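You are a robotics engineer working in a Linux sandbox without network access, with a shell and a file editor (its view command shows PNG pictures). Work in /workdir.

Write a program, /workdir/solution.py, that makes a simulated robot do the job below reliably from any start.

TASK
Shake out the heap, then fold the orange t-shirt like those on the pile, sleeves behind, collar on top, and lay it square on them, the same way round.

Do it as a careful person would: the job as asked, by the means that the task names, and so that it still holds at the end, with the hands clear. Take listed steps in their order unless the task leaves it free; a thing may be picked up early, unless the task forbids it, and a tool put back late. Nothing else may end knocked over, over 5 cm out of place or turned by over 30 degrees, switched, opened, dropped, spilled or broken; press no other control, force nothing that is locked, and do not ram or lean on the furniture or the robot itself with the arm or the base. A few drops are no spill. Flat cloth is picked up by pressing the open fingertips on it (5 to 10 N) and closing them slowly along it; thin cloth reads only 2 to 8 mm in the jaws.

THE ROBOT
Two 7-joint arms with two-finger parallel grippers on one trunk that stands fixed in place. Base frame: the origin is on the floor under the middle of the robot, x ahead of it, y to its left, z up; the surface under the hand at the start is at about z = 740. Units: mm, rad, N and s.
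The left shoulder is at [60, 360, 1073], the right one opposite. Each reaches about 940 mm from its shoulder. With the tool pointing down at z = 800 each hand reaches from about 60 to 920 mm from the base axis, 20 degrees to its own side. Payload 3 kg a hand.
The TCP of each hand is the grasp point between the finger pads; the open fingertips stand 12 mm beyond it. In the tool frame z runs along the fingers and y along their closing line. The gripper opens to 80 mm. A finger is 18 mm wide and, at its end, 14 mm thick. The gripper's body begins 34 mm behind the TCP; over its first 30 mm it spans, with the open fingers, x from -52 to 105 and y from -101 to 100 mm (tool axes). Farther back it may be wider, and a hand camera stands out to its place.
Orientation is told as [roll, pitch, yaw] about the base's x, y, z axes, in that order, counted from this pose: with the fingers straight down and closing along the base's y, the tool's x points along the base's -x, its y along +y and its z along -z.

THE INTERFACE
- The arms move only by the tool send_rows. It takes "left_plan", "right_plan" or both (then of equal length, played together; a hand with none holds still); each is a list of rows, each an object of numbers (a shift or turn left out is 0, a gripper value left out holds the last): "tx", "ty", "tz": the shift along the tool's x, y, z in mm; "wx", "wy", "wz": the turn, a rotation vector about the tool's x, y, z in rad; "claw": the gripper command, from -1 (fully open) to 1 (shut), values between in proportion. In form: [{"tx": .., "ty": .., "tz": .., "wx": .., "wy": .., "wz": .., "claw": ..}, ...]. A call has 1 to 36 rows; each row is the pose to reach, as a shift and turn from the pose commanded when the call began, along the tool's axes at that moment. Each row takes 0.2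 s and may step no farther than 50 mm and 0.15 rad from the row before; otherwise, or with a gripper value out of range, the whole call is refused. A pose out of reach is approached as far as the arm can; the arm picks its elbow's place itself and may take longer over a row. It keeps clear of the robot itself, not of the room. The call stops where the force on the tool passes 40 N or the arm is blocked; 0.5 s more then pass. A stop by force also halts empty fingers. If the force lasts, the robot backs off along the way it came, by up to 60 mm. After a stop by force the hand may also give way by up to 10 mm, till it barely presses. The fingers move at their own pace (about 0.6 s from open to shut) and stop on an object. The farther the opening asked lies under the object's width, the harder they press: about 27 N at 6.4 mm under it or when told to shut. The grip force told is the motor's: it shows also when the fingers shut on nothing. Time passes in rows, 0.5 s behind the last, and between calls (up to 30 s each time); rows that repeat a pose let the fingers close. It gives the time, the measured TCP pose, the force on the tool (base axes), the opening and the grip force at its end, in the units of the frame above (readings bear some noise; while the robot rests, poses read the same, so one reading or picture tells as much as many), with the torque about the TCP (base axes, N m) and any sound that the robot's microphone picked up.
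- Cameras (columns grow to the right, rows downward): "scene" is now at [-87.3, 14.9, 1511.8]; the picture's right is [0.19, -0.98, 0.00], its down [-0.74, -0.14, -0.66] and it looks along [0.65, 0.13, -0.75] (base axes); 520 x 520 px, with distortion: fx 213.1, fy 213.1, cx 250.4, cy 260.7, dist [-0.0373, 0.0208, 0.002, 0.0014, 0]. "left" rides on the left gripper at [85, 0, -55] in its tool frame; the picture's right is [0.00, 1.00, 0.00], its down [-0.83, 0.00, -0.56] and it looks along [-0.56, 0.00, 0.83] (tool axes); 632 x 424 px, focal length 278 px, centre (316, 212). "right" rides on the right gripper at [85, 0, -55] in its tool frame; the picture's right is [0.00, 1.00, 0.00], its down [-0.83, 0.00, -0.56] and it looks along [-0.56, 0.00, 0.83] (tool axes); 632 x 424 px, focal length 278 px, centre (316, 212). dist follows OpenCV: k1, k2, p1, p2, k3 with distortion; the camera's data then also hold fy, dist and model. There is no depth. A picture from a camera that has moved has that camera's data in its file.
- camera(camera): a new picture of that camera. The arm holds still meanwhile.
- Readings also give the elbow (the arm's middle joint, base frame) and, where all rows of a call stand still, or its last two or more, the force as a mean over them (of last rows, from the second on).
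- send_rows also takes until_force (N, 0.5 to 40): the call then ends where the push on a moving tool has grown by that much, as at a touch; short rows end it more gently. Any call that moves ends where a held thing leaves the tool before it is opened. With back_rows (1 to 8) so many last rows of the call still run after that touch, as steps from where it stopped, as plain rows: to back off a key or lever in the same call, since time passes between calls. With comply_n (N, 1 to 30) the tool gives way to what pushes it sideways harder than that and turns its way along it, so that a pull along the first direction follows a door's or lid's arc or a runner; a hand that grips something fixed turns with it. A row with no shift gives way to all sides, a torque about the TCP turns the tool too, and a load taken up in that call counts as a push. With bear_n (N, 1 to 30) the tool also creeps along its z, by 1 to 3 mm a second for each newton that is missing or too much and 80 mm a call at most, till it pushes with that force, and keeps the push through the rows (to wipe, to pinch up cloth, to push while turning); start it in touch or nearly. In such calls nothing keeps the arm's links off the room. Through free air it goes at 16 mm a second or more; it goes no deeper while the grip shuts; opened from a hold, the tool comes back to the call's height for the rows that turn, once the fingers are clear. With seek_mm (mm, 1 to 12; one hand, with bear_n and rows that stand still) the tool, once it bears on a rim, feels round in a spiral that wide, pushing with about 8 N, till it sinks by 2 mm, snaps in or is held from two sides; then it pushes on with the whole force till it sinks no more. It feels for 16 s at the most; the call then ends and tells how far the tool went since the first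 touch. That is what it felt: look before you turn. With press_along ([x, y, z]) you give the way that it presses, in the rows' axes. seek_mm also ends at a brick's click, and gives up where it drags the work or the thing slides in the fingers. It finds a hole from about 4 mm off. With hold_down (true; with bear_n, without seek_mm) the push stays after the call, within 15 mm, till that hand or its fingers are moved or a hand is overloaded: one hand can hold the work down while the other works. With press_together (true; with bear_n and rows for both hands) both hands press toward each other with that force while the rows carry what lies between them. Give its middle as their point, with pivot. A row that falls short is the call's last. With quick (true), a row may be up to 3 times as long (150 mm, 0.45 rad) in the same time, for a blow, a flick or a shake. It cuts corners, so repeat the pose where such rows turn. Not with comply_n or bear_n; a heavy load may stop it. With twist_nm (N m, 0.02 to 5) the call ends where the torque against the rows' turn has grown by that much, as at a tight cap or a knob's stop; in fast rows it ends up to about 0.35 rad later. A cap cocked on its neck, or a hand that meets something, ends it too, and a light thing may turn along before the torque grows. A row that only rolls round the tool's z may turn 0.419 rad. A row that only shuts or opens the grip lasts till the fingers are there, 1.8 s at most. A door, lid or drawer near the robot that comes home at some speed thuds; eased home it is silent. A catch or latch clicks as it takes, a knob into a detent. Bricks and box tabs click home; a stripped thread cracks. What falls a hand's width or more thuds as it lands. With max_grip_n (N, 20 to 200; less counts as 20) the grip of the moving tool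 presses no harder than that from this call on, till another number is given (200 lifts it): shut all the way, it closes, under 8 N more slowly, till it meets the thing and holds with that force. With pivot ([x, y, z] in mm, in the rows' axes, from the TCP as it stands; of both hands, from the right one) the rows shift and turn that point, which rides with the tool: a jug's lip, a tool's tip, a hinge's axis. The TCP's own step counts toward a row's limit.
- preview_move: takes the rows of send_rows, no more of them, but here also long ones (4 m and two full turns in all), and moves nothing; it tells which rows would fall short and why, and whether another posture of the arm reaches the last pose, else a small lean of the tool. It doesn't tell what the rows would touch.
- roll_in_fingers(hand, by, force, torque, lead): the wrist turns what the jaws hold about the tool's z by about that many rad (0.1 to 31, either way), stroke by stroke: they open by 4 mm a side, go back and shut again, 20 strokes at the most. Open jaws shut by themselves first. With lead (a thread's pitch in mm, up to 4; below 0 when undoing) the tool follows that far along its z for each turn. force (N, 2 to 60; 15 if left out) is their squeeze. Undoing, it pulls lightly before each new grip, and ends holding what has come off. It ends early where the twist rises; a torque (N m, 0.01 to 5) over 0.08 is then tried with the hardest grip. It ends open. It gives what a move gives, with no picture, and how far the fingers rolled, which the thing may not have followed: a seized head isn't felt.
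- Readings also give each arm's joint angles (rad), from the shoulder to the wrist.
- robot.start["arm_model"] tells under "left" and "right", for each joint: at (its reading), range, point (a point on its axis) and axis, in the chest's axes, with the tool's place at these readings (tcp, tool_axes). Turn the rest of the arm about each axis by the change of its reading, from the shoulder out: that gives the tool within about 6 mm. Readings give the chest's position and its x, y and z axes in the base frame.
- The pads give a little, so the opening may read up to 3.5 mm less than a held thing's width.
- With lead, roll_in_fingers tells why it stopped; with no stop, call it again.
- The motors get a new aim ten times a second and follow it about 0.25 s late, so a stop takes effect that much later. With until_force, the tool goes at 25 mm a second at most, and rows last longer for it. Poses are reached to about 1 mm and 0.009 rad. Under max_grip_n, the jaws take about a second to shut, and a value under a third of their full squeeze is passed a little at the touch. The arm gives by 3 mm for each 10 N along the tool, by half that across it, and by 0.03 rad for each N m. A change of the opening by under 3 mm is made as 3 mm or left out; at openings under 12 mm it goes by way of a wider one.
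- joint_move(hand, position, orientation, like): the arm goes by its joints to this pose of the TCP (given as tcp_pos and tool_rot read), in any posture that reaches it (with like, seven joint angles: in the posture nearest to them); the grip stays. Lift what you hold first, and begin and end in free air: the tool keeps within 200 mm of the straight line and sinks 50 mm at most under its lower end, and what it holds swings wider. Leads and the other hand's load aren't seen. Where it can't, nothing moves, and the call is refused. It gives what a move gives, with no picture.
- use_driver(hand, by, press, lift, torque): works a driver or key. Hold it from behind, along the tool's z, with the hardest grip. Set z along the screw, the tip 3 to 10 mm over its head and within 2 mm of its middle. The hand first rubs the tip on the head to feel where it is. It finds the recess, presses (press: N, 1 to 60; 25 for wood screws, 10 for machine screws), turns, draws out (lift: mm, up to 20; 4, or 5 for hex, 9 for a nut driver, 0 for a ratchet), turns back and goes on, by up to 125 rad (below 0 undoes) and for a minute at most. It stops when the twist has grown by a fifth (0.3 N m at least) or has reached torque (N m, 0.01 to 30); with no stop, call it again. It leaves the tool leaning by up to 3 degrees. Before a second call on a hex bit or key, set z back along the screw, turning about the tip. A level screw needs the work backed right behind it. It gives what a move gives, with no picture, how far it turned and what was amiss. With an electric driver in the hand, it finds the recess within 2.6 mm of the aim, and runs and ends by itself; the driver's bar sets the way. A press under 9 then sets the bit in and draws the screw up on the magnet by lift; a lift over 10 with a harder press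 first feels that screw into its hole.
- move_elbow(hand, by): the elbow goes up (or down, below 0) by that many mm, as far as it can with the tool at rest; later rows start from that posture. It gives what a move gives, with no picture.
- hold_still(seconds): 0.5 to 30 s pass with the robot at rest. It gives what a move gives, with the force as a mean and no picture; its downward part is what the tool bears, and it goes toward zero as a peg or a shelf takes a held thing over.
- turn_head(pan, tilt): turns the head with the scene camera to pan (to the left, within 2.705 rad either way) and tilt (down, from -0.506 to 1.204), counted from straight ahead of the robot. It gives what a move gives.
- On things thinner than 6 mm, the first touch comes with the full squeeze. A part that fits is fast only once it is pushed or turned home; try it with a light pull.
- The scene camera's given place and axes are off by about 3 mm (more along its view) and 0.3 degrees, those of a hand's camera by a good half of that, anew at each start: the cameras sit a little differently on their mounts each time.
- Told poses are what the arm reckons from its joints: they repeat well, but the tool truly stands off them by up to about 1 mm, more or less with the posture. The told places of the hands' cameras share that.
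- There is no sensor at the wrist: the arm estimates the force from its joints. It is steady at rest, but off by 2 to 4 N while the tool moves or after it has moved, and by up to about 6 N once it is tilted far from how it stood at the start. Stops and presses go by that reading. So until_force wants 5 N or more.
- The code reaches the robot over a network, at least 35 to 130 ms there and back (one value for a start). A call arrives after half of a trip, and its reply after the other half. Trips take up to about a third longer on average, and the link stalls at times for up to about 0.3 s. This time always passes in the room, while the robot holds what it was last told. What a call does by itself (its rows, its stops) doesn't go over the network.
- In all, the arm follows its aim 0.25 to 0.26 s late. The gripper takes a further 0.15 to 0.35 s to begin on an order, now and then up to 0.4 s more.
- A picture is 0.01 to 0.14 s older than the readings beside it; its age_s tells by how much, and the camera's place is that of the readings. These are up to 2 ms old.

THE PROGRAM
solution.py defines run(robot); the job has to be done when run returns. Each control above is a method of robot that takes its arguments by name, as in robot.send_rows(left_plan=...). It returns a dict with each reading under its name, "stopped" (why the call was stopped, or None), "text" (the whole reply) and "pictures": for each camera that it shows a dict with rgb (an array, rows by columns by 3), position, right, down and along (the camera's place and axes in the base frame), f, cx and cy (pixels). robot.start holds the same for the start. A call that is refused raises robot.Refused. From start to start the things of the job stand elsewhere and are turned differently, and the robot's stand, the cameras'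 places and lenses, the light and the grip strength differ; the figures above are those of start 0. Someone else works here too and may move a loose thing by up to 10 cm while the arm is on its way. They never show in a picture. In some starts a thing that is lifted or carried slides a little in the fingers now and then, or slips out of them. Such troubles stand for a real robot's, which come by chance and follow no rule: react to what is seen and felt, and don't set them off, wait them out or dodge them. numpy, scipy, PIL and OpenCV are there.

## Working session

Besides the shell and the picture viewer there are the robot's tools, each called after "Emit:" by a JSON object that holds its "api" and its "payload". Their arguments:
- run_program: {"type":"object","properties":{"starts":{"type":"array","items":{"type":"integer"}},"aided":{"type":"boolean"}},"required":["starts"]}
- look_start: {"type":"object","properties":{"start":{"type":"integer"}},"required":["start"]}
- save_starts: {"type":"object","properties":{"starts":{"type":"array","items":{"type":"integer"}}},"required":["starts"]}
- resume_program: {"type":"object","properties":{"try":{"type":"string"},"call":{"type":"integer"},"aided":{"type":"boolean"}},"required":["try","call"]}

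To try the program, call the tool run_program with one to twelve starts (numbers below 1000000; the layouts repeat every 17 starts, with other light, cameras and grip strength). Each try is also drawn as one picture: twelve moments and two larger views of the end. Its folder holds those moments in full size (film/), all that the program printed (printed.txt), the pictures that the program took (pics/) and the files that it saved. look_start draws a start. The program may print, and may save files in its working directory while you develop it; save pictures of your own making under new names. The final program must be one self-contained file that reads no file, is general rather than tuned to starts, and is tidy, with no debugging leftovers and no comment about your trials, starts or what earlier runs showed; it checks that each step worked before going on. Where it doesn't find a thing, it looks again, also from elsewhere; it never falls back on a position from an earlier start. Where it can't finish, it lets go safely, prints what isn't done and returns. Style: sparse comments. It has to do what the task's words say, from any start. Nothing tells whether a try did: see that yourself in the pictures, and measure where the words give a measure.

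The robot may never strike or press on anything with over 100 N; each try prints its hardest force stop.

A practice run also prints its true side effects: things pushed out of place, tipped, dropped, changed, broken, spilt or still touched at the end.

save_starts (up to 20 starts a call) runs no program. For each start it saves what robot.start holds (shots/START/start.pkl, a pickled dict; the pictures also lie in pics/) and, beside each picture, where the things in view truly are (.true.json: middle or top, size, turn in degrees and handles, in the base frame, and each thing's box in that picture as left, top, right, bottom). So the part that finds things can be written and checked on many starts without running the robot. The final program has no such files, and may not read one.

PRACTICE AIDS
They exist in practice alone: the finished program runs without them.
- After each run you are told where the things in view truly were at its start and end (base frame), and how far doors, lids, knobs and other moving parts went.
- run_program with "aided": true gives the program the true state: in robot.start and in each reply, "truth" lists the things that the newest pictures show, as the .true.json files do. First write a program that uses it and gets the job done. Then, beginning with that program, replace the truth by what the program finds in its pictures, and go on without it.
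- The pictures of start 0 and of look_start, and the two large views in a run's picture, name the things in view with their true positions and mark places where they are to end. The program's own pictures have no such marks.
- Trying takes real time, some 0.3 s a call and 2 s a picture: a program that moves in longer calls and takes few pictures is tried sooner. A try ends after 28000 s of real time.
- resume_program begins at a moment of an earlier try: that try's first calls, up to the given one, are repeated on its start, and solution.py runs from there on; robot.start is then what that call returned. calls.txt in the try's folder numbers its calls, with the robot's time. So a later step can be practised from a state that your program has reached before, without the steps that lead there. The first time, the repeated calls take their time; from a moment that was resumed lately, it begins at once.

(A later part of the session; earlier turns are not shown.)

```bash
cd /workdir; cat src/e_job.py
```

```text
# ---------------------------------------------------------------- the job

SURVEY = ((470, 320), (760, 320), (760, 50), (470, 50))
HEM_INSET = 22.0


def other(hand):
    return HANDS[1 - HANDS.index(hand)]


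def by_hand(steps):
    return {hand: [step[hand] for step in steps] for hand in steps[0]}


def shared(points):
    """Two points, given to the hands so that neither has to reach far."""
    return min((dict(zip(HANDS, pair)) for pair in (points, points[::-1])),
               key=lambda share: sum(distance(hand, point) ** 4 for hand, point in share.items()))


def under_other_arm(hand, poses):
    if other(hand) not in poses:
        return False
    offset = poses[hand] - poses[other(hand)]
    return offset[0] < -120 and SIDE[hand] * offset[1] < 150


def approach(poses, hover):
    """A hand that has to pass under the other arm comes in low, from its own side."""
    ways = {}
    for hand, goal in poses.items():
        via = placed(goal, z=hover + 120)
        if under_other_arm(hand, poses):
            via = placed(goal, (goal[0], poses[other(hand)][1] + SIDE[hand] * 230), hover + 50)
        ways[hand] = [via, placed(goal, z=hover)]
    return ways


def arc(start, target, z, points):
    """The way of a pinched edge up and over to the target."""
    travel = target - start[:2]
    return [placed(start, start[:2] + travel * (s / 2 + (1 - math.cos(math.pi * s)) / 4),
                   start[2] + s * (z - start[2]) + (0.37 * np.linalg.norm(travel) + 24) * math.sin(math.pi * s))
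            for s in np.linspace(0, 1, points + 1)[1:]]


def vantage(point, height):
    """A pose of the left hand that shows the point in the part of the picture that the fingers leave free."""
    for pitch in np.arange(0.35, -0.3, -0.05):
        p = pose(point, TABLE + height, 0.0, pitch)
        p[0] -= height * math.tan(CAMERA_TILT - pitch - 0.2)
        p[:3] -= rotation(p) @ CAMERA
        if spare_reach("left", p) > 8:
            break
    return p


class Job:
    def __init__(self, robot):
        self.arms = Arms(robot)
        self.room = Room([self.arms.pose(hand) for hand in HANDS])
        self.spot = np.mean(SURVEY, 0)
        self.view = self.scene = None
        self.last_held, self.failed = [], []
        self.to_do = "finding the shirt and the pile"

    def do(self):
        self.survey()
        for attempt in range(6):
            try:
                self.to_do = "shaking out, folding and stacking the shirt"
                frame = self.shake_out()
                self.to_do = "folding and stacking the shirt"
                frame = self.fold_sides(frame)
                frame = self.fold_in_half(frame)
                self.to_do = "laying the shirt square on the pile"
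                self.stack(frame, 1.5 * attempt)
                self.to_do = None
                return
            except Setback as why:
                print("starting over:", why)
                self.let_go()

    # -------- looking

    def look(self, point, height, z):
        y = np.clip(point[1], -40, self.arms.wall - 160)
        self.arms.go({"left": [vantage((point[0], y), height)], "right": [REST["right"]]}, opening=80)
        return View(self.arms.picture("left"), z)

    def survey(self):
        views = [self.look(point, 480, TABLE + 4) for point in SURVEY]
        for view in views:
            self.room.note(view)
        self.room.find_edges()
        self.arms.wall = self.room.wall
        self.find_pile(views)

    def find_pile(self, views):
        """The pile is a print on a folded shirt that lies well above the table."""
        guess = TABLE + 35
        views = [View(view.picture, guess) for view in views]
        known = self.room.pile
        sightings = [(view, motif.origin) for view in views for motif in view.motifs()
                     if known is None or np.linalg.norm(motif.origin - known.frame.origin) < 190]
        for _, point in sightings:
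            close = self.look(point, 400, guess)
            motif = nearest(close.motifs(), point, 50)
            if motif is None:
                continue
            first = max((s for s in sightings if np.linalg.norm(s[1] - point) < 50),
                        key=lambda s: np.linalg.norm(s[0].eye - close.eye))
            if np.linalg.norm(first[0].eye[:2] - close.eye[:2]) < 120:
                aside = self.look(point - (0, 180), 400, guess)
                first = aside, (nearest(aside.motifs(), point, 50) or motif).origin
            height = height_by_parallax(first, (close, motif.origin))
            if TABLE + 20 < height < TABLE + 160 and self.measure_pile(close, motif.origin, height + 6):
                return
        if known is None:
            raise Setback("no pile of folded shirts in sight")

    def measure_pile(self, view, near, top):
        motif = nearest(View(view.picture, top - 6).motifs(), near, 30)
        pile = motif and folded_shirt(view.picture, motif, top)
        if pile:
            self.room.set_pile(pile)
        return pile

    def pile_has_moved(self, view):
        pile = self.room.pile
        footprint = hull_mask(view.cast(pile.corners(-12), pile.top - 16)) & view.seen
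        return footprint.sum() > 2000 and (~view.pale() & ~view.filled)[footprint].mean() > 0.04

    def outline(self, view):
        found = blobs(morph(view.filled & ~self.room.pile.silhouette(view, 5), cv2.MORPH_OPEN, 6), 7000)
        return Shape(found[0], view) if found else None

    def shirt(self, z=TABLE + 4):
        """The outline, at that height, of the shirt on the table; it is looked at anew once it has been touched."""
        if self.view is None:
            self.view = next(filter(None, map(self.view_of_shirt, (self.spot, *SURVEY))), None)
            self.scene = self.arms.picture("scene")
        shape = self.view and self.outline(View(self.view.picture, z))
        if shape is None:
            raise Lost("the shirt is not on the table")
        return shape

    def view_of_shirt(self, spot):
        found = None
        for height in (520, 540, 580):
            view = self.look(spot, height, TABLE + 4)
            if self.pile_has_moved(view):
                self.survey()
                view = self.look(spot, height, TABLE + 4)
            self.room.note(view)
            shape = self.outline(view)
            if shape is None:
                break
            found, self.spot = view, (shape.points.min(0) + shape.points.max(0)) / 2
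            whole = not (morph(shape.mask, cv2.MORPH_DILATE, 10) & ~view.seen).any()
            if whole and np.linalg.norm(self.spot - spot) < 70:
                break
            spot = self.spot
        return found

    # -------- pinching and letting go

    def choose(self, options, hover, then=lambda grips: {}):
        """The best grips, one for each hand, that the arms can take and carry on with, with room between them."""
        def cost(pair):
            return sum(grip.cost + sum(np.all(np.abs(grip.pose - old) < (25, 25, 25, 0.3, 0.1, 0.1)) for old in self.failed)
                       for grip in pair)

        pairs = sorted(itertools.product(*(found[:40] for found in options.values())), key=cost)
        for pair in pairs[:16] + pairs[16:400:7]:
            grips = dict(zip(options, pair))
            poses, later = {hand: grip.pose for hand, grip in grips.items()}, then(grips)
            ways = {hand: [placed(p, z=p[2] + 15 * under_other_arm(hand, poses))
                           for p in way + [poses[hand]] + later.get(hand, [])]
                    for hand, way in approach(poses, hover).items()}
            if apart(poses) and self.arms.fits(ways):
                return grips
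        raise OutOfReach("the shirt cannot be reached where it lies")

    def rest(self):
        self.arms.go({hand: [REST[hand]] for hand in HANDS}, opening=80)
        for hand in HANDS:
            self.arms.straighten(hand)

    def pinch(self, grips, hover, opening, force=7.0):
        arms = self.arms
        self.view = None
        self.last_held = [grip.pose[:2] for grip in grips.values()]
        self.failed += [grip.pose for grip in grips.values()]
        arms.go(approach({hand: grip.pose for hand, grip in grips.items()}, hover), opening)
        if newly_covered(self.scene, arms.picture("scene")) > 60:
            raise Setback("something has been moved")
        arms.go({hand: [placed(grip.pose, z=grip.pose[2] + 35)] for hand, grip in grips.items()}, step=25)
        arms.go({hand: [placed(grip.pose, z=grip.pose[2] + 5)] for hand, grip in grips.items()}, until_force=force + 2)
        arms.bear(grips, force, opening)
        shares = np.linspace(0, 1, 7)[1:]
        arms.play({hand: [arms.pose(hand) + s * grip.shift for s in shares] for hand, grip in grips.items()},
                  opening * (1 - shares), bear_n=force, max_grip_n=60)
        arms.bear(grips, force, 0)
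        self.check_hold(grips)

    def check_hold(self, hands):
        for hand in hands:
            if not self.arms.holds(hand):
                raise Setback(f"no cloth in the {hand} hand")

    def carry(self, ways, **options):
        self.arms.go(ways, opening=0, **options)
        self.check_hold(ways)

    def succeeds(self, step):
        """Do the step; if it fails, let go."""
        try:
            step()
        except Setback as why:
            print("trying again:", why)
            self.let_go()
            return False
        return True

    def release(self, hands, opening, sweeps=None):
        arms = self.arms
        self.last_held, self.failed = [arms.pose(hand)[:2] for hand in hands], []
        arms.set_opening(hands, opening)
        ends = {hand: arms.pose(hand) + np.r_[sweeps[hand] if sweeps else (0, 0), 3, 0, 0, 0] for hand in hands}
        arms.go({hand: [end, placed(end, z=max(end[2] + 60, TABLE + 110))] for hand, end in ends.items()})
        self.withdraw()

    def withdraw(self):
        """Back to rest; a hand under the other arm leaves first, and sideways."""
        now = {hand: self.arms.pose(hand) for hand in HANDS}
        ways = approach(now, 0)
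        self.arms.go({hand: [placed(now[hand], ways[hand][0][:2], max(now[hand][2], TABLE + 200))]
                      for hand in HANDS}, opening=80)
        self.rest()

    def let_go(self):
        """Put down whatever is held, and clear the hands away."""
        arms = self.arms
        self.view = None
        holding = [hand for hand in HANDS if arms.holds(hand) and arms.pose(hand)[2] > TABLE + 220]
        if holding:
            arms.set_opening([other(holding[0])], 45)
            with contextlib.suppress(Setback):
                return self.trail(holding[0])
        arms.set_opening(HANDS, 45)
        for hand, height in zip(sorted(HANDS, key=lambda hand: -arms.pose(hand)[0]), (230, 110)):
            with contextlib.suppress(Setback):
                arms.go({hand: [placed(arms.pose(hand), z=max(arms.pose(hand)[2], TABLE + height))]})
        self.withdraw()

    # -------- shaking out

    def airing_places(self):
        """Frames on the free table: to hold the shirt up over, and for the far end of a loose lay."""
        hem = self.room.layout()
        near = max(self.room.edge, 310)
        return (Frame(hem.at(x - hem.origin[0]), hem.angle)
                for x in (np.clip(near + 130, 450, 600), min(hem.origin[0] - 30, near + 350)))

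    def shake_out(self):
        by_hem = False
        for _ in range(12):
            was_by_hem, by_hem = by_hem, False
            try:
                shape = self.shirt()
                hems = shape.hems()
                spread = hems and abs(hems[0].angle) < 0.6
                if spread and not shape.printed and self.lies_ready(shape, shape.aligned(hems[0], 230)):
                    return shape.aligned(hems[0], 230)
                fresh = [frame for frame in hems if not self.held_before(shape.corners(frame, HEM_INSET)).all()]
                try:
                    if spread and shape.printed and was_by_hem:
                        self.turn_over(shape, hems[0])
                    elif fresh and not was_by_hem:
                        self.spread_by_hem(shape, fresh[0])
                        by_hem = True
                    else:
                        self.spread_by_tips(shape)
                except OutOfReach:
                    self.fetch(shape)
            except Lost:
                self.fetch_from_pile()
            except Setback as why:
                print("trying again:", why)
                self.let_go()
        raise Setback("the shirt would not lie flat")

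    def held_before(self, points):
        return np.array([any(np.linalg.norm(point - old) < 80 for old in self.last_held) for point in points])

    def on_table(self, frame, stations, margin):
        nearest_x = np.minimum(frame.at(stations, 200)[:, 0], frame.at(stations, -200)[:, 0])
        return stations[nearest_x > self.room.edge + margin]

    def lies_ready(self, shape, frame):
        """The body has its full width and length, both sleeves are out, and there is room for the hands."""
        body = shape.sides(frame, np.linspace(-30, -220, 8))
        sleeves = shape.sides(frame, self.on_table(frame, np.linspace(-280, -340, 4), 10))
        collar = shape.ends(frame)[0]
        return (all(np.all(np.abs(body[s] - BODY / 2) < 12) for s in (1, -1))
                and np.all(np.abs(shape.edge(frame, np.linspace(-130, 130, 7))) < 18)
                and all(len(sleeves[s]) and np.median(sleeves[s]) > BODY / 2 + 12 for s in (1, -1))
                and (collar < 22 - LENGTH or frame.at(collar)[0] < self.room.edge + 12)
                and all(all(self.side_grips(shape, frame, s).values()) for s in (1, -1))
                and all(self.hem_grips(frame, (-18, -18), (66, -66)).values()))

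    def take_up(self, points, opening, hover):
        """Pinch two points, one for each hand, and hang the shirt from them high over the table."""
        line = wrap(heading(points["left"] - points["right"]) - QUARTER)
        start, span = (points["left"] + points["right"]) / 2, min(np.linalg.norm(points["left"] - points["right"]), 480)
        air, _ = self.airing_places()

        def holding(grips, frame, u, z, gap):
            twist = {hand: np.clip(grips[hand].pose[3] - line + SIDE[hand] * QUARTER, -0.3, 0.3) for hand in HANDS}
            return {hand: pose(frame.at(u, SIDE[hand] * gap / 2), TABLE + z,
                               frame.angle - SIDE[hand] * QUARTER + twist[hand]) for hand in HANDS}

        def lifting(grips):
            frames = [(Frame(start + s * (air.origin - start), line + t * (air.angle - line)), z)
                      for s, t, z in ((0.3, 0.5, 190), (0.7, 1, 320), (1, 1, 515))]
            return by_hand([{hand: placed(grips[hand].pose, z=TABLE + 70) for hand in HANDS}]
                           + [holding(grips, frame, 0, z, span) for frame, z in frames])

        options = {hand: self.room.grips(hand, points[hand], line - SIDE[hand] * QUARTER) for hand in HANDS}
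< truncated lines 333-354 >
...s[:12]:
            with contextlib.suppress(OutOfReach):
                return self.spread_loosely(shared([shape.inset(tip, 25) for tip in pair]))
        raise OutOfReach("no two tips of the shirt are in reach")

    def turn_over(self, shape, hem):
        """Lay the shirt sideways; when it is next taken by the hem, it comes down on its other face."""
        for side in (1, -1) if hem.origin[1] < 60 else (-1, 1):
            own = HANDS[side < 0]
            sleeve = hem.at(-320, side * (shape.sides(hem, [-320])[side][0] - 25))
            with contextlib.suppress(OutOfReach):
                return self.spread_loosely({own: shape.corners(hem, 25)[int(side < 0)], other(own): sleeve})
        raise OutOfReach("neither side of the shirt is in reach")

    def spread_loosely(self, points):
        """Hang the cloth from two points and lay it out, its free end away from the robot."""
        both, air, gap = self.take_up(points, 45, TABLE + 150)
        gap = self.shake(both, air, gap, 410)
        _, frame = self.airing_places()
        narrow = min(gap, 380)
        self.arms.go(by_hand([both(frame, 70, 360, gap), both(frame, 70, 290, gap),
                              both(frame, -190, 90, (gap + narrow) / 2), both(frame, -280, 55, narrow)]))
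        self.spot = frame.at(-150)
        self.release(HANDS, 40)

    def spread_by_hem(self, shape, hem):
        """Hang the shirt from the corners of its hem and draw it out flat, collar near and hem far."""
        frame = self.room.layout()
        both, air, gap = self.take_up(shared(shape.corners(hem, HEM_INSET)), 35, TABLE + 130)
        gap = self.shake(both, air, gap + 3, BODY - 2 * HEM_INSET)
        self.carry(by_hand([both(frame, -480, 470, gap)]))
        self.arms.go(by_hand([both(frame, -450, 390, gap), both(frame, -94, 60, gap), both(frame, -22, 25, gap)]))
        self.spot = frame.at(-205)
        self.release(HANDS, 40)

    def fetch(self, shape):
        """With one hand, draw the shirt out onto the free table."""
        tips = sorted(shape.tips, key=lambda tip: -np.linalg.norm(tip - shape.centre))
        for point in [shape.inset(tip, 30) for tip in tips] + [shape.centre]:
            for hand in sorted(HANDS, key=lambda hand: distance(hand, point)):
                with contextlib.suppress(OutOfReach):
                    return self.drag_out(hand, point, TOUCH)
        raise Setback("the shirt is out of reach")

    def fetch_from_pile(self):
        pile = self.room.pile
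        self.drag_out("left", pile.frame.at(-40), pile.top + 25)

    def drag_out(self, hand, point, z):
        grips = self.choose({hand: self.room.grips(hand, point, -SIDE[hand] * QUARTER, z=z)}, z + 150)
        self.rest()
        self.pinch(grips, z + 150, 45)
        self.carry({hand: [placed(self.arms.pose(hand), z=z + 250)]})
        self.trail(hand)

    def trail(self, hand):
        """Lay what hangs from one hand across the free table, the held end on that hand's side."""
        air, _ = self.airing_places()
        self.arms.go({other(hand): [REST[other(hand)]]})
        self.arms.go({hand: [pose(air.at(20, SIDE[hand] * v), TABLE + z, -SIDE[hand] * 1.2)
                             for v, z in ((0, 540), (-140, 540), (-140, 440), (100, 150), (170, 55))]})
        self.spot = air.at(20)
        self.release([hand], 40)
        self.last_held = []

    # -------- folding

    def side_grips(self, shape, frame, side):
        """The hem's corner goes to the hand of that side, and the sleeve to the other one."""
        def grips(hand, u, v, pitch, twist):
            point = frame.at(u, side * v)
            on_table = np.isfinite(v) and point[0] > self.room.edge + 24
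            return self.room.grips(hand, point, frame.angle, pitch, side * frame.axes[1], 32, twist=twist) if on_table else []

        own = HANDS[side < 0]
        on_sleeve = []
        for (u, cost), tip in zip(SLEEVE_STATIONS.items(), shape.sides(frame, list(SLEEVE_STATIONS))[side]):
            for shift, more in ((0, 0.0), (15, 0.1), (-12, 0.3)):
                v = np.minimum(tip - 10, tip / 2 + 70 + shift)
                on_sleeve += [grip._replace(cost=grip.cost + cost + more)
                              for grip in grips(other(own), u, v, SLEEVE_PITCH[side], 0.54)]
        cheapest = {}
        for grip in sorted(on_sleeve, key=lambda grip: grip.cost):
            cheapest.setdefault(tuple(grip.pose[3:]), grip)
        return {own: grips(own, -27, shape.sides(frame, [-27])[side][0] - 8, -0.15, 0.8), other(own): list(cheapest.values())}

    def hem_grips(self, frame, depths, lanes):
        return {hand: self.room.grips(hand, point, frame.angle - SIDE[hand] * QUARTER, -0.3, frame.axes[0], 32, twist=0.4)
                for hand, point in zip(HANDS, frame.at(np.array(depths), np.array(lanes)))}

    def fold(self, options, crease, z, points):
        """Carry the pinched edge over the crease, whose u axis points at that edge; a failure is only told."""
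        def askew(grip):
            return abs(math.cos(grip.pose[3] - crease.angle))

        def target(grip):
            u, v = crease.local(grip.closed[:2])
            return crease.at(16 * askew(grip) - u, v)

        def ways(grips):
            return {hand: arc(grip.closed, target(grip), z[hand], points) for hand, grip in grips.items()}

        def carry_over():
            self.pinch(grips, TABLE + 110, 32)
            for part in (slice(2), slice(2, None)):
                self.carry({hand: way[part] for hand, way in ways(grips).items()})

        grips = self.choose(options, TABLE + 110, ways)
        if not self.succeeds(carry_over):
            return False
        self.release(grips, 28, {hand: -30 * (1 - askew(grip)) * crease.axes[0] for hand, grip in grips.items()})
        return True

    def fold_sides(self, frame):
        """Fold each side in, with the opposite edge as the guide; the hem's end, which ends underneath, a little farther."""
        half = self.room.pile.width / 2 - 1
        for side, depth, sleeve_z in ((1, 220, TABLE + 31), (-1, 360, TABLE + 44)):
            own = HANDS[side < 0]
            guide = self.shirt().sides(frame, np.linspace(-25, -depth, 12))[-side]
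            for attempt in range(4):
                shape = self.shirt()
                frame = shape.aligned(frame, depth, -side, guide)
                excess = shape.sides(frame, self.on_table(frame, np.linspace(-35, -365, 18), 10))[side] - half
                if excess.max() < 15 and excess.min() > -24:
                    break
                options = self.side_grips(shape, frame, side)
                options = {hand: options[hand] for hand, out in ((own, excess[0]), (other(own), excess[-6:].max()))
                           if out > 30}
                if attempt == 3 or not options or not excess.min() > -24:
                    raise Setback("a side did not fold straight")
                crease = Frame(frame.at(0.0, side * (half + 1)), frame.angle + side * (QUARTER - 0.04))
                self.fold(options, crease, {own: TABLE + 26, other(own): sleeve_z}, 10)
        return frame

    def fold_in_half(self, frame):
        """Bring the hem up behind the collar; the frame returned is at the new fold."""
        for attempt in range(3):
            shape = self.shirt(TABLE + 20)
            frame = shape.aligned(frame, 310)
            collar = shape.ends(frame)[0]
            if collar > -320:
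                break
            length = LENGTH if frame.at(collar)[0] < self.room.edge + 16 else 3 - collar
            lanes = np.fmax(64, [reach[0] - 24 for reach in shape.sides(frame, [-30]).values()]) * (1, -1)
            options = self.hem_grips(frame, np.fmin(shape.edge(frame, lanes), 0) - 18 - 7 * attempt, lanes)
            crease = Frame(frame.at(self.room.pile.length + 2 - length), frame.angle)
            if self.fold(options, crease, dict.fromkeys(HANDS, TABLE + 38), 16):
                self.spot = crease.at(-self.room.pile.length / 2)
                return crease
        raise Setback("the shirt did not fold in half")

    # -------- stacking

    def stack(self, frame, slack):
        """Turn the folded shirt face up beside the pile, draw it onto the pile and smooth it."""
        frame = self.turn_face_up(frame)
        for _ in range(3):
            self.check_pile()
            shirt = self.folded(frame)
            motif, area = self.print_on(self.view.picture, shirt.frame.origin, TABLE + 26)
            if abs(shirt.frame.local(motif.origin)[1]) > 18 or abs(wrap(motif.angle - shirt.frame.angle, math.pi)) > 0.2:
                raise Setback("the front is not in the middle of the folded shirt")
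            if self.succeeds(functools.partial(self.draw, shirt)):
                break
        else:
            raise Setback("the folded shirt could not be drawn onto the pile")
        self.press()
        offset, overhang = self.on_pile(shirt, motif, area)
        if offset > 19 + slack or overhang > 18 + slack:
            raise Setback("the shirt does not lie square on the pile")

    def check_pile(self):
        pile = self.room.pile
        if not self.measure_pile(self.look(pile.frame.origin, 400, pile.top), pile.frame.at(pile.motif), pile.top):
            self.survey()

    def folded(self, frame):
        """The folded shirt on the table, given roughly the frame at its fold."""
        pile = self.room.pile
        shape = self.shirt(TABLE + 14)
        frame = shape.aligned(frame, 150)
        length = -shape.ends(frame)[0]
        if frame.at(-length)[0] < self.room.edge + 12:
            length = pile.length
        reach = np.array([*shape.sides(frame, self.on_table(frame, np.linspace(-20, -170, 8), 10)).values()])
        if not (np.all(np.abs(reach - pile.width / 2) < 17) and abs(length - pile.length) < 22):
            raise Setback("the folded shirt is not of the pile's size")
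        middle = Frame(frame.at(-length / 2), wrap(frame.angle + math.pi))
        return Pile(middle, 2 * float(np.median(reach)), length, TABLE, 0.0)

    def print_on(self, picture, near, z):
        view = View(picture, z)
        motif = nearest(view.motifs(), near, 90)
        if motif is None:
            raise Setback("the front of the folded shirt does not show")
        return motif, (view.pale() & view.filled & (np.linalg.norm(GRID - motif.origin, axis=-1) < 85)).sum()

    def turn_face_up(self, frame):
        """Hang the folded shirt from both ends of its fold and lay it down the other way; return the frame at the fold."""
        def both(place, u, z):
            return {hand: pose(place.at(u, SIDE[hand] * 63), TABLE + z, place.angle - SIDE[hand] * QUARTER, -0.15)
                    for hand in HANDS}

        for attempt in range(3):
            shirt = self.folded(frame)
            frame = Frame(shirt.frame.at(-shirt.length / 2), wrap(shirt.frame.angle + math.pi))
            grips = self.choose({hand: self.room.grips(hand, p[:2], p[3], p[4], frame.axes[0], 40, TOUCH + 4, 0.25)
                                 for hand, p in both(frame, -18 - 5 * attempt, 0).items()}, TABLE + 110)
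            if self.succeeds(lambda: (self.pinch(grips, TABLE + 110, 40, 10), self.carry(by_hand([both(frame, -48, 70)])))):
                break
        else:
            raise Setback("the folded shirt could not be picked up")
        landing = self.room.landing()
        self.carry(by_hand([both(frame, -95, 160), both(frame, -125, 262)]))
        self.carry(by_hand([both(landing, 102, 262)]))
        self.carry(by_hand([both(landing, u, z) for u, z in ((95, 208), (35, 153), (-45, 78), (-92, 26))]), step=30)
        self.spot = landing.origin
        self.release(HANDS, 36)
        return Frame(landing.origin, landing.angle + math.pi)

    def draw(self, shirt):
        """Scoop up all layers of the left edge and draw the shirt by it onto the pile.

        It trails and never hangs free, which would open it. The hand ends leaned back, clear of the wall.
        """
        arms, target, top = self.arms, self.room.pile.frame, self.room.pile.top
        u = 112 - shirt.length / 2
        point = shirt.frame.at(u, shirt.width / 2 - 10)
        options = self.room.grips("left", point, shirt.frame.angle, 0.0, shirt.frame.axes[1], 40, TOUCH + 6, 0.25, -0.33)
        grip = self.choose({"left": options}, TABLE + 110)["left"]
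        self.pinch({"left": grip}, TABLE + 110, 40, 13)
        self.carry({"left": [placed(grip.closed, grip.closed[:2] + 10 * shirt.frame.axes[1], TABLE + 90)]})
        behind, aside = target.local(point) - (u, 0)
        steer = -0.45 * behind * math.exp((150 + aside) / 300)
        end = pose(target.at(u, shirt.width / 2 - 40), top + 70, target.angle, roll=0.5)
        end[1] -= max(0.0, underside(end)[:, 1].max() - self.room.wall - 8)
        self.carry({"left": [pose(target.at(u + steer, -160), top + 84, target.angle, roll=-0.1),
                             pose(target.at(u, -30), top + 84, target.angle), end]}, step=20)
        arms.set_opening(["left"], 45)
        arms.go({"left": [placed(end, z=top + 150), pose(target.at(u, -30), top + 170, target.angle)]})
        self.spot, self.failed = target.origin, []

    def press(self):
        """Flatten the shirt on the pile with the open fingertips."""
        arms, pile = self.arms, self.room.pile
        yaw = min(pile.frame.angle + QUARTER, 1.75)
        for u, v in ((-48, -58), (-48, 0), (-48, 58), (35, 58), (35, 0), (35, -58)):
            here, there = arms.pose("left"), pose(pile.frame.at(u, v), pile.top + 70, yaw)
            arms.go({"left": [placed(here, z=max(here[2], there[2])), there, placed(there, z=pile.top + 34)]}, opening=80)
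            arms.bear(["left"], 15, 80, 7)
        arms.go({"left": [placed(arms.pose("left"), z=pile.top + 180)]})

    def on_pile(self, shirt, motif, area):
        """How far the shirt is off the pile's middle, told by its print, and how far any cloth stands out."""
        pile = self.room.pile
        view = self.look(pile.frame.origin, 400, pile.top + 10)
        self.scene = self.arms.picture("scene")
        seen, seen_area = self.print_on(view.picture, pile.frame.origin, pile.top + 24)
        blob = next((blob for blob in blobs(morph(view.filled, cv2.MORPH_OPEN, 4), 15000) if sample(blob, seen.origin)), None)
        if blob is None or seen_area < 0.8 * area or abs(wrap(seen.angle - pile.frame.angle, math.pi)) > 0.22:
            raise Setback("the shirt is crumpled")
        offset = np.abs(pile.frame.local(seen.origin) - shirt.frame.local(motif.origin)).max()
        return offset, (np.abs(pile.frame.local(GRID[blob])) - (pile.length / 2, pile.width / 2)).max()


def run(robot):
    job = Job(robot)
    try:
        job.do()
    except Setback as why:
        print("giving up:", why)
    try:
        job.let_go() if job.to_do else job.rest()
    except Setback as why:
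        print("the hands could not be cleared:", why)
    print(f"not done: {job.to_do}" if job.to_do else "done")
```

```bash
cd /workdir; sed -n 325,360p src/e_job.py; cat src/z_dbg.py dev/one.py dev/sum.sh; ls dev runs | head -120
```

```text
        def lifting(grips):
            frames = [(Frame(start + s * (air.origin - start), line + t * (air.angle - line)), z)
                      for s, t, z in ((0.3, 0.5, 190), (0.7, 1, 320), (1, 1, 515))]
            return by_hand([{hand: placed(grips[hand].pose, z=TABLE + 70) for hand in HANDS}]
                           + [holding(grips, frame, 0, z, span) for frame, z in frames])

        options = {hand: self.room.grips(hand, points[hand], line - SIDE[hand] * QUARTER) for hand in HANDS}
        chosen = self.choose(options, hover, lifting)
        self.pinch(chosen, hover, opening)
        self.carry(lifting(chosen))
        return functools.partial(holding, chosen), air, span

    def shake(self, both, air, gap, wanted):
        """Draw the hands apart, no farther than the cloth allows, and shake; return their gap."""
        arms = self.arms
        if wanted > gap + 6:
            taut = arms.go(by_hand([both(air, 0, 515, wanted)]), step=3, until_force=5)
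            gap = np.linalg.norm((arms.pose("left") - arms.pose("right"))[:2]) - (16 if taut else 0)
            self.check_hold(HANDS)
        swings = [both(air, 40 * s, 515 + 50 * s, gap) for s in (0, 1, -1, 1, -1, 0, 0)]
        arms.play({hand: [leaned(hand, p) for p in way] for hand, way in by_hand(swings).items()}, quick=True)
        self.check_hold(HANDS)
        return gap

    def spread_by_tips(self, shape):
        """Take two far-apart tips, rather not those that were held last."""
        pairs = [pair for pair in itertools.combinations(shape.tips, 2) if np.linalg.norm(pair[0] - pair[1]) > 190]
        pairs.sort(key=lambda pair: 170 * self.held_before(pair).sum() - np.linalg.norm(pair[0] - pair[1]))
        for pair in pairs[:12]:
            with contextlib.suppress(OutOfReach):
                return self.spread_loosely(shared([shape.inset(tip, 25) for tip in pair]))
        raise OutOfReach("no two tips of the shirt are in reach")

    def turn_over(self, shape, hem):
        """Lay the shirt sideways; when it is next taken by the hem, it comes down on its other face."""


# ==== DEV ====
import time, pickle
T0 = time.time()
def _r(v): return [round(float(x)) for x in v]
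def _truth(a, name='orange t-shirt'):
    tr = a.now.get('truth')
    if isinstance(tr, dict): tr = tr.get('things')
    return [t for t in tr or [] if t['name'] == name]
LOG = open('log.txt', 'w')
def log(*a):
    print(*a, file=LOG, flush=True)
_print = print
def print(*a, **k):
    _print(*a, **k); k.get('file') or log('PRINT', *a)
N = [0]
_call = Arms.call
LIMIT = [420]
class Enough(BaseException): pass
_run = run
def run(robot):
    try: main(robot)
    except Enough: print('dev: time is up')
main = _run
def call(self, control, **kw):
    if self.now['clock'] - self.robot.start['clock'] > LIMIT[0]: raise Enough
    r = _call(self, control, **kw); N[0] += 1; n = self.now
    if control == 'camera':
        t = _truth(self)
        log(N[0], 'camera', kw['camera'], *(('own', [_r(c) for c in t[0]['own_corners']], 'neck', _r(t[0]['neck']), 'open', t[0]['lies_open'], 'top', t[0]['top_z']) if t else ()))
    else:
        log(N[0], control, {k: v for k, v in kw.items() if 'plan' not in k and k not in ('like','position','orientation')} or '', f"t={n['clock']} real={time.time()-T0:.0f}",
            *(f"{h[0]}:{_r(n[h+'_tcp_pos'])} y{n[h+'_tool_rot'][2]:.2f} p{n[h+'_tool_rot'][1]:.2f} w{n[h+'_width']} g{n[h+'_grip_force']:.0f} Fz{n[h+'_ft_force'][2]:.0f} Ey{n[h+'_elbow'][1]:.0f} q{n[h+'_joint angles'][2]:.1f}" for h in HANDS),
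            r['stopped'] or '', *[t for t in r['text'].split('\n') if 'short' in t or 'heard' in t or 'ound' in t[:20]])
    return r
Arms.call = call
_fits = Arms.fits
def fits(self, ways):
    rows = self.plans({hand: [leaned(hand, p) for p in way] for hand, way in ways.items()})
    t = self.robot.preview_move(**rows)['text']
    log('   preview', {h[0]: np.round(w[2][3:5], 2).tolist() for h, w in ways.items()}, t[:200].replace('\n', ' | '))
    return 'fall short' not in t
Arms.fits = fits
def _wrap(owner, name, show=None):
    f = getattr(owner, name)
    def g(*a, **k):
        if show is None: log('>>', name)
        r = f(*a, **k)
        if show: log('==', name, show(r, *a, **k))
        return r
    setattr(owner, name, g)
for _n in 'survey shake_out spread_by_tips spread_by_hem turn_over fetch fetch_from_pile turn_face_up draw press fold_sides fold_in_half stack let_go trail'.split(): _wrap(Job, _n)
_fr = lambda f: (_r(f.origin), round(f.angle, 3))
_wrap(Room, 'layout', lambda r, s: (_fr(r), 'edge', s.edge, 'wall', s.wall))
_wrap(Job, 'measure_pile', lambda r, *a: r and (_fr(r.frame), _r(r[1:])))
_wrap(Job, 'lies_ready', lambda r, *a: r)
_wrap(Shape, 'hems', lambda r, *a: (len(r), [_fr(h) for h in r[:3]]))
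_wrap(Shape, 'aligned', lambda r, s, *a, **k: (_fr(r), 'ends', _r(s.ends(r)), {q: np.nan_to_num(v).round().astype(int).tolist() for q, v in s.sides(r, np.linspace(-25, -405, 20)).items()}))
_wrap(Job, 'choose', lambda r, s, *a: {h: (_r(g.pose[:2]), np.round(g.pose[3:5], 2).tolist(), round(float(s.room.clearance(g.pose)))) for h, g in r.items()})
_nc = newly_covered
def newly_covered(a, b):
    r = _nc(a, b); log('== newly_covered', r); return r

_nearest = nearest
def nearest(frames, point, limit):
    r = _nearest(frames, point, limit); log('== motif', r and (_r(r.origin - point), round(r.angle, 3)), len(frames)); return r
_wrap(Room, 'landing', lambda r, s: (_fr(r), _r(s.pile.frame.local(r.origin))))
_wrap(Job, 'folded', lambda r, *a: (_fr(r.frame), _r(r[1:3])))
_wrap(Job, 'print_on', lambda r, *a: (_fr(r[0]), int(r[1])))
_wrap(Job, 'on_pile', lambda r, s, *a: ('offset, overhang', _r(r), 'pile', [_r(t['centre']) for t in _truth(s.arms, 'folded orange t-shirt')],
      'true', [[_r(s.room.pile.frame.local(np.array(c[:2]))) + [round(c[2])] for c in t['own_corners'] + [t['neck'], t['centre']]] + [t['top_z']] for t in _truth(s.arms)]))

LIMIT[0] = 400
def main(robot):
    job = Job(robot)
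    try:
        job.survey()
        while True:
            try:
                frame = job.fold_in_half(job.fold_sides(job.shake_out()))
                break
            except Setback as why:
                print("starting over:", why); job.let_go()
        LIMIT[0] += 60
        job.stack(frame, 0); print('done')
    except Setback as why:
        print('setback', why)
#!/bin/bash
# short view of a log: sum.sh folder [from] [to]
grep -v "camera scene\|newly_cov\|== layout\|every row is in reach" $1/log.txt | awk '/send_rows|move_elbow|joint_move/ { if ($0 !~ /stopped|short|reach/) next } {print}' | sed -e 's/real=[0-9]* //' -e 's/send_rows//' -e 's/np.float64//g' -e 's/; the commanded.*//' -e 's/, /,/g' | cut -c1-${W:-260} | sed -n "${2:-1},${3:-999}p"
dev:
after.py
base.py
carry.sh
crop.py
dbg.py
e1.py
e10.py
e11.py
e12.py
e13.py
e14.py
e15.py
e16.py
e2.py
e3.py
e4.py
e5.py
e6.py
e7.py
e8.py
e9.py
fin.py
folds.sh
lays.py
mont.py
o1.py
o2.py
o3.py
o4.py
off.py
one.py
pk.py
side.py
sum.sh
t1.py
t2.py
t3.py
t4.py
tv.py
v.py
x1.py
x2.py
x3.py
x4.py
x5.py
x_stereo.py

runs:
002_start1
003_start0
004_start0
004_start11
004_start3
005_start0
006_start0
007_start0
008_start0
009_start0
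010_start0
011_start0
012_start0
013_start0
014_start0
015_start0
016_start0
017_start0
018_start0
019_start0
020_start0
021_start0
022_start15
023_start17
023_start18
023_start19
023_start20
023_start21
023_start22
023_start23
023_start24
023_start25
023_start26
023_start27
023_start28
024_start29
024_start30
024_start31
024_start32
024_start33
027_start34
027_start35
027_start37
027_start40
028_start37
029_start37
030_start37
031_start37
032_start51
032_start52
032_start53
032_start54
032_start55
032_start56
032_start57
032_start58
032_start59
032_start60
032_start61
032_start62
033_start63
033_start64
033_start65
033_start66
033_start67
033_start70
033_start71
033_start72
033_start74
033_start76
033_start78
```

```bash
cd /workdir; for s in 176 179 185; do echo == $s; grep -n -B7 "blocked" runs/041_start$s/log.txt | cut -c1-260 | head -24; done; grep -h "== layout" runs/041_start176/log.txt | head -1
```

```text
== 176
89-59 send_rows {'bear_n': 7.0, 'max_grip_n': 60} t=118.4 real=839 l:[821, 167, 756] y-0.08 p-0.16 w2.4 g43 Fz7 Ey383 q0.9 r:[527, 225, 756] y-0.09 p-0.15 w1.9 g43 Fz6 Ey-134 q0.2 
90-60 send_rows {'bear_n': 7.0} t=119.5 real=852 l:[821, 167, 756] y-0.08 p-0.16 w2.4 g43 Fz7 Ey383 q0.9 r:[527, 225, 756] y-0.09 p-0.15 w1.9 g43 Fz7 Ey-134 q0.2 
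91-61 send_rows  t=120.6 real=862 l:[816, 152, 787] y-0.09 p-0.14 w2.4 g43 Fz0 Ey379 q1.0 r:[521, 202, 795] y-0.09 p-0.15 w1.9 g43 Fz-1 Ey-153 q0.2 
92-62 send_rows  t=122.9 real=884 l:[807, 75, 766] y-0.09 p-0.15 w2.4 g43 Fz2 Ey323 q0.9 r:[508, 94, 772] y-0.09 p-0.15 w1.9 g43 Fz-2 Ey-195 q0.2 
93-63 send_rows  t=124.1 real=894 l:[807, 75, 766] y-0.09 p-0.15 w28.3 g0 Fz2 Ey323 q0.9 r:[508, 94, 772] y-0.09 p-0.15 w28.1 g0 Fz-2 Ey-195 q0.2 
94-64 send_rows  t=125.2 real=903 l:[804, 46, 849] y-0.09 p-0.15 w28.3 g0 Fz2 Ey313 q1.0 r:[505, 64, 849] y-0.09 p-0.15 w28.1 g0 Fz-1 Ey-232 q0.3 
95-65 send_rows  t=127.0 real=909 l:[804, 47, 940] y-0.09 p-0.15 w79.4 g0 Fz-1 Ey312 q1.0 r:[506, -184, 939] y-0.08 p-0.15 w79.9 g0 Fz-1 Ey-331 q0.2 
96:66 send_rows  t=128.9 real=911 l:[622, 185, 1008] y-0.04 p-0.07 w79.4 g0 Fz2 Ey501 q1.5 r:[468, -270, 1020] y-0.04 p-0.07 w79.9 g0 Fz-1 Ey-353 q0.1 stopped in row 7 (left hand): the arm was blocked; the commanded pose is now the measured one
97:PRINT starting over: stopped in row 7 (left hand): the arm was blocked; the commanded pose is now the measured one
== 179
90-60 send_rows {'bear_n': 7.0, 'max_grip_n': 60} t=122.9 real=838 l:[805, 189, 755] y0.01 p-0.16 w3.3 g4 Fz7 Ey390 q0.7 r:[525, 220, 756] y0.01 p-0.14 w1.8 g44 Fz5 Ey-137 q0.2 
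91-61 send_rows {'bear_n': 7.0} t=124.1 real=850 l:[805, 189, 755] y0.01 p-0.16 w3.3 g6 Fz7 Ey390 q0.7 r:[525, 220, 756] y0.01 p-0.14 w1.8 g44 Fz6 Ey-136 q0.2 
92-62 send_rows  t=125.2 real=860 l:[802, 173, 787] y0.01 p-0.15 w3.3 g5 Fz-0 Ey383 q0.7 r:[523, 198, 797] y0.01 p-0.15 w1.8 g44 Fz1 Ey-154 q0.2 
93-63 send_rows  t=127.4 real=880 l:[800, 99, 766] y0.01 p-0.15 w3.3 g5 Fz0 Ey334 q0.7 r:[521, 86, 772] y0.01 p-0.16 w1.8 g44 Fz1 Ey-197 q0.2 
94-64 send_rows  t=128.5 real=891 l:[800, 100, 766] y0.01 p-0.15 w28.2 g0 Fz-0 Ey334 q0.7 r:[521, 86, 772] y0.02 p-0.15 w27.9 g0 Fz1 Ey-197 q0.2 
95-65 send_rows  t=130.4 real=904 l:[800, 71, 850] y0.01 p-0.15 w28.2 g0 Fz-1 Ey321 q0.8 r:[520, 57, 850] y0.02 p-0.15 w27.9 g0 Fz0 Ey-234 q0.2 
96-66 send_rows  t=133.0 real=907 l:[800, 72, 940] y0.01 p-0.15 w79.8 g0 Fz1 Ey325 q0.8 r:[520, -157, 940] y0.01 p-0.16 w79.8 g0 Fz1 Ey-325 q0.2 
97:67 send_rows  t=136.3 real=910 l:[533, 261, 1039] y0.00 p-0.03 w79.8 g0 Fz0 Ey475 q2.0 r:[452, -310, 1057] y0.00 p-0.03 w79.8 g0 Fz0 Ey-360 q0.1 stopped in row 10 (left hand): the arm was blocked (forearm on something outside); the commanded pose is now the
98:PRINT starting over: stopped in row 10 (left hand): the arm was blocked (forearm on something outside); the commanded pose is now the measured one
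== 185
90-60 send_rows {'bear_n': 7.0, 'max_grip_n': 60} t=124.0 real=943 l:[804, 159, 756] y0.00 p-0.14 w2.7 g27 Fz5 Ey363 q0.7 r:[528, 195, 756] y0.00 p-0.15 w2.0 g27 Fz6 Ey-157 q0.3 
91-61 send_rows {'bear_n': 7.0} t=125.3 real=955 l:[804, 159, 755] y0.00 p-0.14 w2.7 g27 Fz7 Ey364 q0.7 r:[527, 195, 756] y0.00 p-0.15 w2.0 g27 Fz6 Ey-157 q0.3 
92-62 send_rows  t=126.4 real=966 l:[803, 145, 786] y0.00 p-0.15 w2.7 g27 Fz1 Ey361 q0.7 r:[524, 171, 796] y0.01 p-0.14 w2.0 g27 Fz-0 Ey-177 q0.3 
93-63 send_rows  t=128.7 real=985 l:[801, 75, 767] y0.00 p-0.15 w2.7 g27 Fz2 Ey307 q0.6 r:[520, 62, 772] y0.00 p-0.15 w2.0 g27 Fz-2 Ey-220 q0.3 
94-64 send_rows  t=129.9 real=994 l:[801, 75, 766] y0.00 p-0.15 w27.5 g0 Fz1 Ey307 q0.6 r:[520, 61, 772] y0.00 p-0.15 w28.1 g0 Fz-2 Ey-220 q0.3 
95-65 send_rows  t=131.2 real=1003 l:[800, 47, 850] y0.00 p-0.15 w27.7 g0 Fz2 Ey298 q0.7 r:[520, 33, 850] y0.00 p-0.15 w28.1 g0 Fz-2 Ey-258 q0.4 
96-66 send_rows  t=133.2 real=1007 l:[800, 47, 939] y0.00 p-0.15 w80.1 g0 Fz0 Ey298 q0.7 r:[520, -184, 939] y0.00 p-0.15 w79.6 g0 Fz-2 Ey-330 q0.4 
97:67 send_rows  t=137.1 real=1010 l:[510, 272, 1047] y-0.01 p-0.02 w80.1 g0 Fz1 Ey478 q2.1 r:[447, -324, 1068] y-0.00 p-0.02 w79.6 g0 Fz-2 Ey-340 q0.2 stopped in row 10 (left hand): the arm was blocked (forearm on something outside); the commanded pose is now
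98:PRINT starting over: stopped in row 10 (left hand): the arm was blocked (forearm on something outside); the commanded pose is now the measured one
== layout (([831, 20], -0.1), 'edge', 494.0, 'wall', 586.0)
```

```bash
cd /workdir; cat dev/off.py dev/o4.py | head -120; cat dev/pk.py dev/fin.py
```

```text
import sys, glob, json, time; sys.path.insert(0,'/workdir/dev')
from tv import load, sheet, top
exec(open('/workdir/final.py').read())
class Mock:
    class Refused(Exception): pass
    def __init__(s):
        s.p={'left':pose((618,311),1067),'right':pose((611,-130),1027)}; s.w={h:80.0 for h in HANDS}; s.start=s.state(); s.n=0
    def state(s):
        d={'stopped':None,'text':'','clock':0}
        for h in HANDS:
            d[h+'_tcp_pos']=list(s.p[h][:3]); d[h+'_tool_rot']=list(s.p[h][:2:-1]); d[h+'_width']=s.w[h]; d[h+'_joint angles']=[0,0,0.2,2,0,1,0]; d[h+'_elbow']=[0,350,0]
        return d
    def send_rows(s,**k):
        s.n+=1
        for h in HANDS:
            rows=k.get(h+'_plan')
            if not rows: continue
            assert 1<=len(rows)<=36; json.dumps(rows)
            A=np.array([[0]*6]+[[r[q] for q in ('tx','ty','tz','wx','wy','wz')] for r in rows]); f=3 if k.get('quick') else 1
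            R=Rotation.from_rotvec(A[:,3:])
            assert np.linalg.norm(np.diff(A[:,:3],axis=0),axis=1).max()<=50*f and (R[:-1].inv()*R[1:]).magnitude().max()<=0.15*f
            ax=rotation(s.p[h]); e=Rotation.from_matrix(ax@R[-1].as_matrix()@DOWN).as_euler('xyz')
            s.p[h]=np.r_[s.p[h][:3]+ax@A[-1,:3],e[::-1]]
            if spare_reach(h,s.p[h])<-3: print('   beyond reach',h,s.p[h].round(2))
            if 'claw' in rows[-1]: assert -1<=rows[-1]['claw']<=1; s.w[h]=max(4,40*(1-rows[-1]['claw']))
        return s.state()
    def joint_move(s,**k): json.dumps(k); return s.state()
    def preview_move(s,**k): return s.state()
    def camera(s,camera): return {**s.state(),'pictures':{camera:s.pics[camera]}}
def job_for(run,first=0):
    fs=sorted(glob.glob(f'/workdir/runs/{run}/pics/*_left.png'))[1+first:]
    m=Mock(); job=Job(m); it=iter(fs)
    job.look=lambda p,h,z: View(load(next(it)),z)
    job.survey(); m.pics={'scene':load(sorted(glob.glob(f'/workdir/runs/{run}/pics/*_scene.png'))[0])}
    return job,m,list(it)
from off import *
A='/workdir/runs/032_start62/pics/%s_left.png'; B='/workdir/runs/038_start62/pics/%s_left.png'; C='/workdir/runs/040_start62/pics/%s_left.png'
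job,m,rest=job_for('032_start62'); print([r[-12:-9] for r in rest])
seq=[B%'141',B%'163',B%'165',C%'209']; m.pics['left']=load(seq[0])
def look(p,h,z):
    Job.look(job,p,h,z); return View(load(seq.pop(0)),z)
job.look=look; job.spot=np.array([500.,-5])
op=job.on_pile; job.on_pile=lambda *a:(print(op(*a)),(0,0))[1]
job.stack(Frame(np.array([603., -9.]), -0.04),0); print(m.n)
# strip, face-down package, face-up package, final: for each run
import sys,glob,re,numpy as np,cv2
sys.path.insert(0,'/workdir/dev')
from tv import load,sheet
from base import project
import fin
def crop(f,x,y,a,z,s=0.95,hu=150,hv=140):
    p=load(f)
    U,V=np.meshgrid(np.arange(hu,-hu,-1/s),np.arange(hv,-hv,-1/s),indexing='ij')
    W=np.stack([x+U*np.cos(a)-V*np.sin(a),y+U*np.sin(a)+V*np.cos(a),np.full_like(U,z)],-1)
    uv=project(p,W).astype(np.float32)
    im=cv2.remap(p['rgb'],uv[...,0],uv[...,1],cv2.INTER_CUBIC)
    im=np.ascontiguousarray(np.clip(im*(150/np.percentile(im,75)),0,255).astype(np.uint8))
    q=lambda u,v:(int((hv-v)*s),int((hu-u)*s))
    cv2.rectangle(im,q(114.5,94.5),q(-114.5,-94.5),(0,255,0),1)
    cv2.putText(im,f.split('/')[-3][4:]+' '+f.split('/')[-1][:3],(4,12),0,0.4,(255,255,255))
    return im
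ims=[]
for run in sys.argv[3:]:
    fs=sorted(glob.glob(run+'/pics/*left.png'))[1:]; n=0; row=[]; pile=None
    for l in open(run+'/log.txt'):
        l=l.replace('np.float64','')
        if ' camera left' in l[:20]: n+=1
        v=[float(x) for x in re.findall(r'-?\d+\.?\d*',l)]
        if l.startswith('== folded'): row.append(crop(fs[n-1],v[0],v[1],v[2],758))
        if l.startswith('== measure_pile') and v: pile=v
        if l.startswith('== on_pile'):
            c=re.search(r"'pile', \[\[(\d+), (\d+), 77",l) or re.search(r"\[(\d+), (\d+), 77\d\]",l.split("'true'")[0])
            x,y=(float(c[1]),float(c[2])) if c else pile[:2]
            row.append(crop(fs[n-1],x,y,pile[2],798)); ims+=row[-3:]; row=[]
sheet(ims,int(sys.argv[2]),sys.argv[1])
# fin.py out runs... : last picture of the pile from above in the pile's frame, with the pile's true outline
import sys,re,glob,numpy as np,cv2
sys.path.insert(0,'/workdir/dev')
from tv import load,sheet
from base import project
P={0:(547,414,-23),1:(546,477,-18),2:(716,283,0),3:(644,292,-21),4:(784,360,13),5:(581,595,19),6:(665,428,-1),7:(452,345,16),8:(733,329,14),9:(807,462,5),10:(712,342,15),11:(614,395,11),12:(615,331,-6),13:(561,269,18),14:(669,507,0),15:(804,327,-17),16:(649,344,-32)}
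def pic(f,lay,z=795,s=1.15,h=170):
    x,y,a=P[lay%17]; a=np.radians(a); p=load(f)
    U,V=np.meshgrid(np.arange(h,-h,-1/s),np.arange(h*.85,-h*.85,-1/s),indexing='ij')
    W=np.stack([x+U*np.cos(a)-V*np.sin(a),y+U*np.sin(a)+V*np.cos(a),np.full_like(U,z)],-1)
    uv=project(p,W).astype(np.float32)
    im=cv2.remap(p['rgb'],uv[...,0],uv[...,1],cv2.INTER_CUBIC)
    im=np.ascontiguousarray(np.clip(im*(150/np.percentile(im,75)),0,255).astype(np.uint8))
    q=lambda u,v:(int((h*.85-v)*s),int((h-u)*s))
    cv2.rectangle(im,q(114.5,94.5),q(-114.5,-94.5),(0,255,0),1)
    cv2.putText(im,f.split('/')[-3]+' '+f.split('/')[-1][:3],(4,12),0,0.4,(255,255,255))
    return im
if __name__=='__main__':
    ims=[]
    for r in sys.argv[3:]:
        r,_,k=r.partition(':')
        lay=int(r.rstrip('/').split('start')[-1]); fs=sorted(glob.glob(r+'/pics/*left.png'))
        for i in (k or '-1').split(','): ims.append(pic(fs[int(i)],lay))
    sheet(ims,int(sys.argv[2]),sys.argv[1])
```

```bash
cd /workdir; grep -h -B1 "move_elbow" runs/041_*/log.txt | cut -c1-150 | head -40; grep -h "refused" runs/04*/log.txt | head
```

```text
>> turn_face_up
101 move_elbow {'hand': 'left', 'by': 200} t=199.8 real=1285 l:[481, 300, 1060] y0.01 p-0.00 w79.6 g0 Fz0 Ey387 q-0.2 r:[440, -340, 1080] y-0.00 p-0.0
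--
67 send_rows  t=130.3 real=912 l:[620, 183, 1008] y-0.05 p-0.08 w44.4 g0 Fz1 Ey501 q1.5 r:[468, -270, 1019] y-0.04 p-0.07 w44.9 g0 Fz-1 Ey-353 q0.1 
68 move_elbow {'hand': 'left', 'by': 200} t=131.9 real=913 l:[620, 183, 1008] y-0.05 p-0.07 w44.4 g0 Fz2 Ey378 q1.0 r:[468, -270, 1019] y-0.04 p-0.07 
--
68 send_rows  t=138.4 real=911 l:[532, 261, 1039] y0.00 p-0.03 w44.7 g0 Fz0 Ey476 q2.0 r:[452, -310, 1057] y0.00 p-0.03 w45.0 g0 Fz0 Ey-360 q0.1 
69 move_elbow {'hand': 'left', 'by': 200} t=140.2 real=913 l:[532, 260, 1040] y0.00 p-0.03 w44.7 g0 Fz-0 Ey379 q2.7 r:[452, -310, 1057] y0.00 p-0.03 w
--
68 send_rows  t=138.3 real=1011 l:[510, 272, 1047] y-0.01 p-0.02 w45.1 g0 Fz1 Ey478 q2.1 r:[447, -324, 1068] y-0.00 p-0.02 w44.5 g0 Fz-2 Ey-340 q0.2 
69 move_elbow {'hand': 'left', 'by': 200} t=139.5 real=1013 l:[510, 272, 1047] y-0.01 p-0.02 w45.1 g0 Fz0 Ey436 q2.4 r:[447, -324, 1068] y-0.00 p-0.02
70 send_rows  t=140.3 real=1014 l:[510, 272, 1047] y-0.01 p-0.02 w45.1 g0 Fz0 Ey436 q2.4 r:[447, -324, 1068] y-0.00 p-0.02 w44.5 g0 Fz-2 Ey-340 q0.2 
71 move_elbow {'hand': 'left', 'by': 200} t=141.6 real=1015 l:[510, 272, 1048] y-0.01 p-0.02 w45.1 g0 Fz1 Ey404 q2.6 r:[447, -324, 1068] y-0.00 p-0.02
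```

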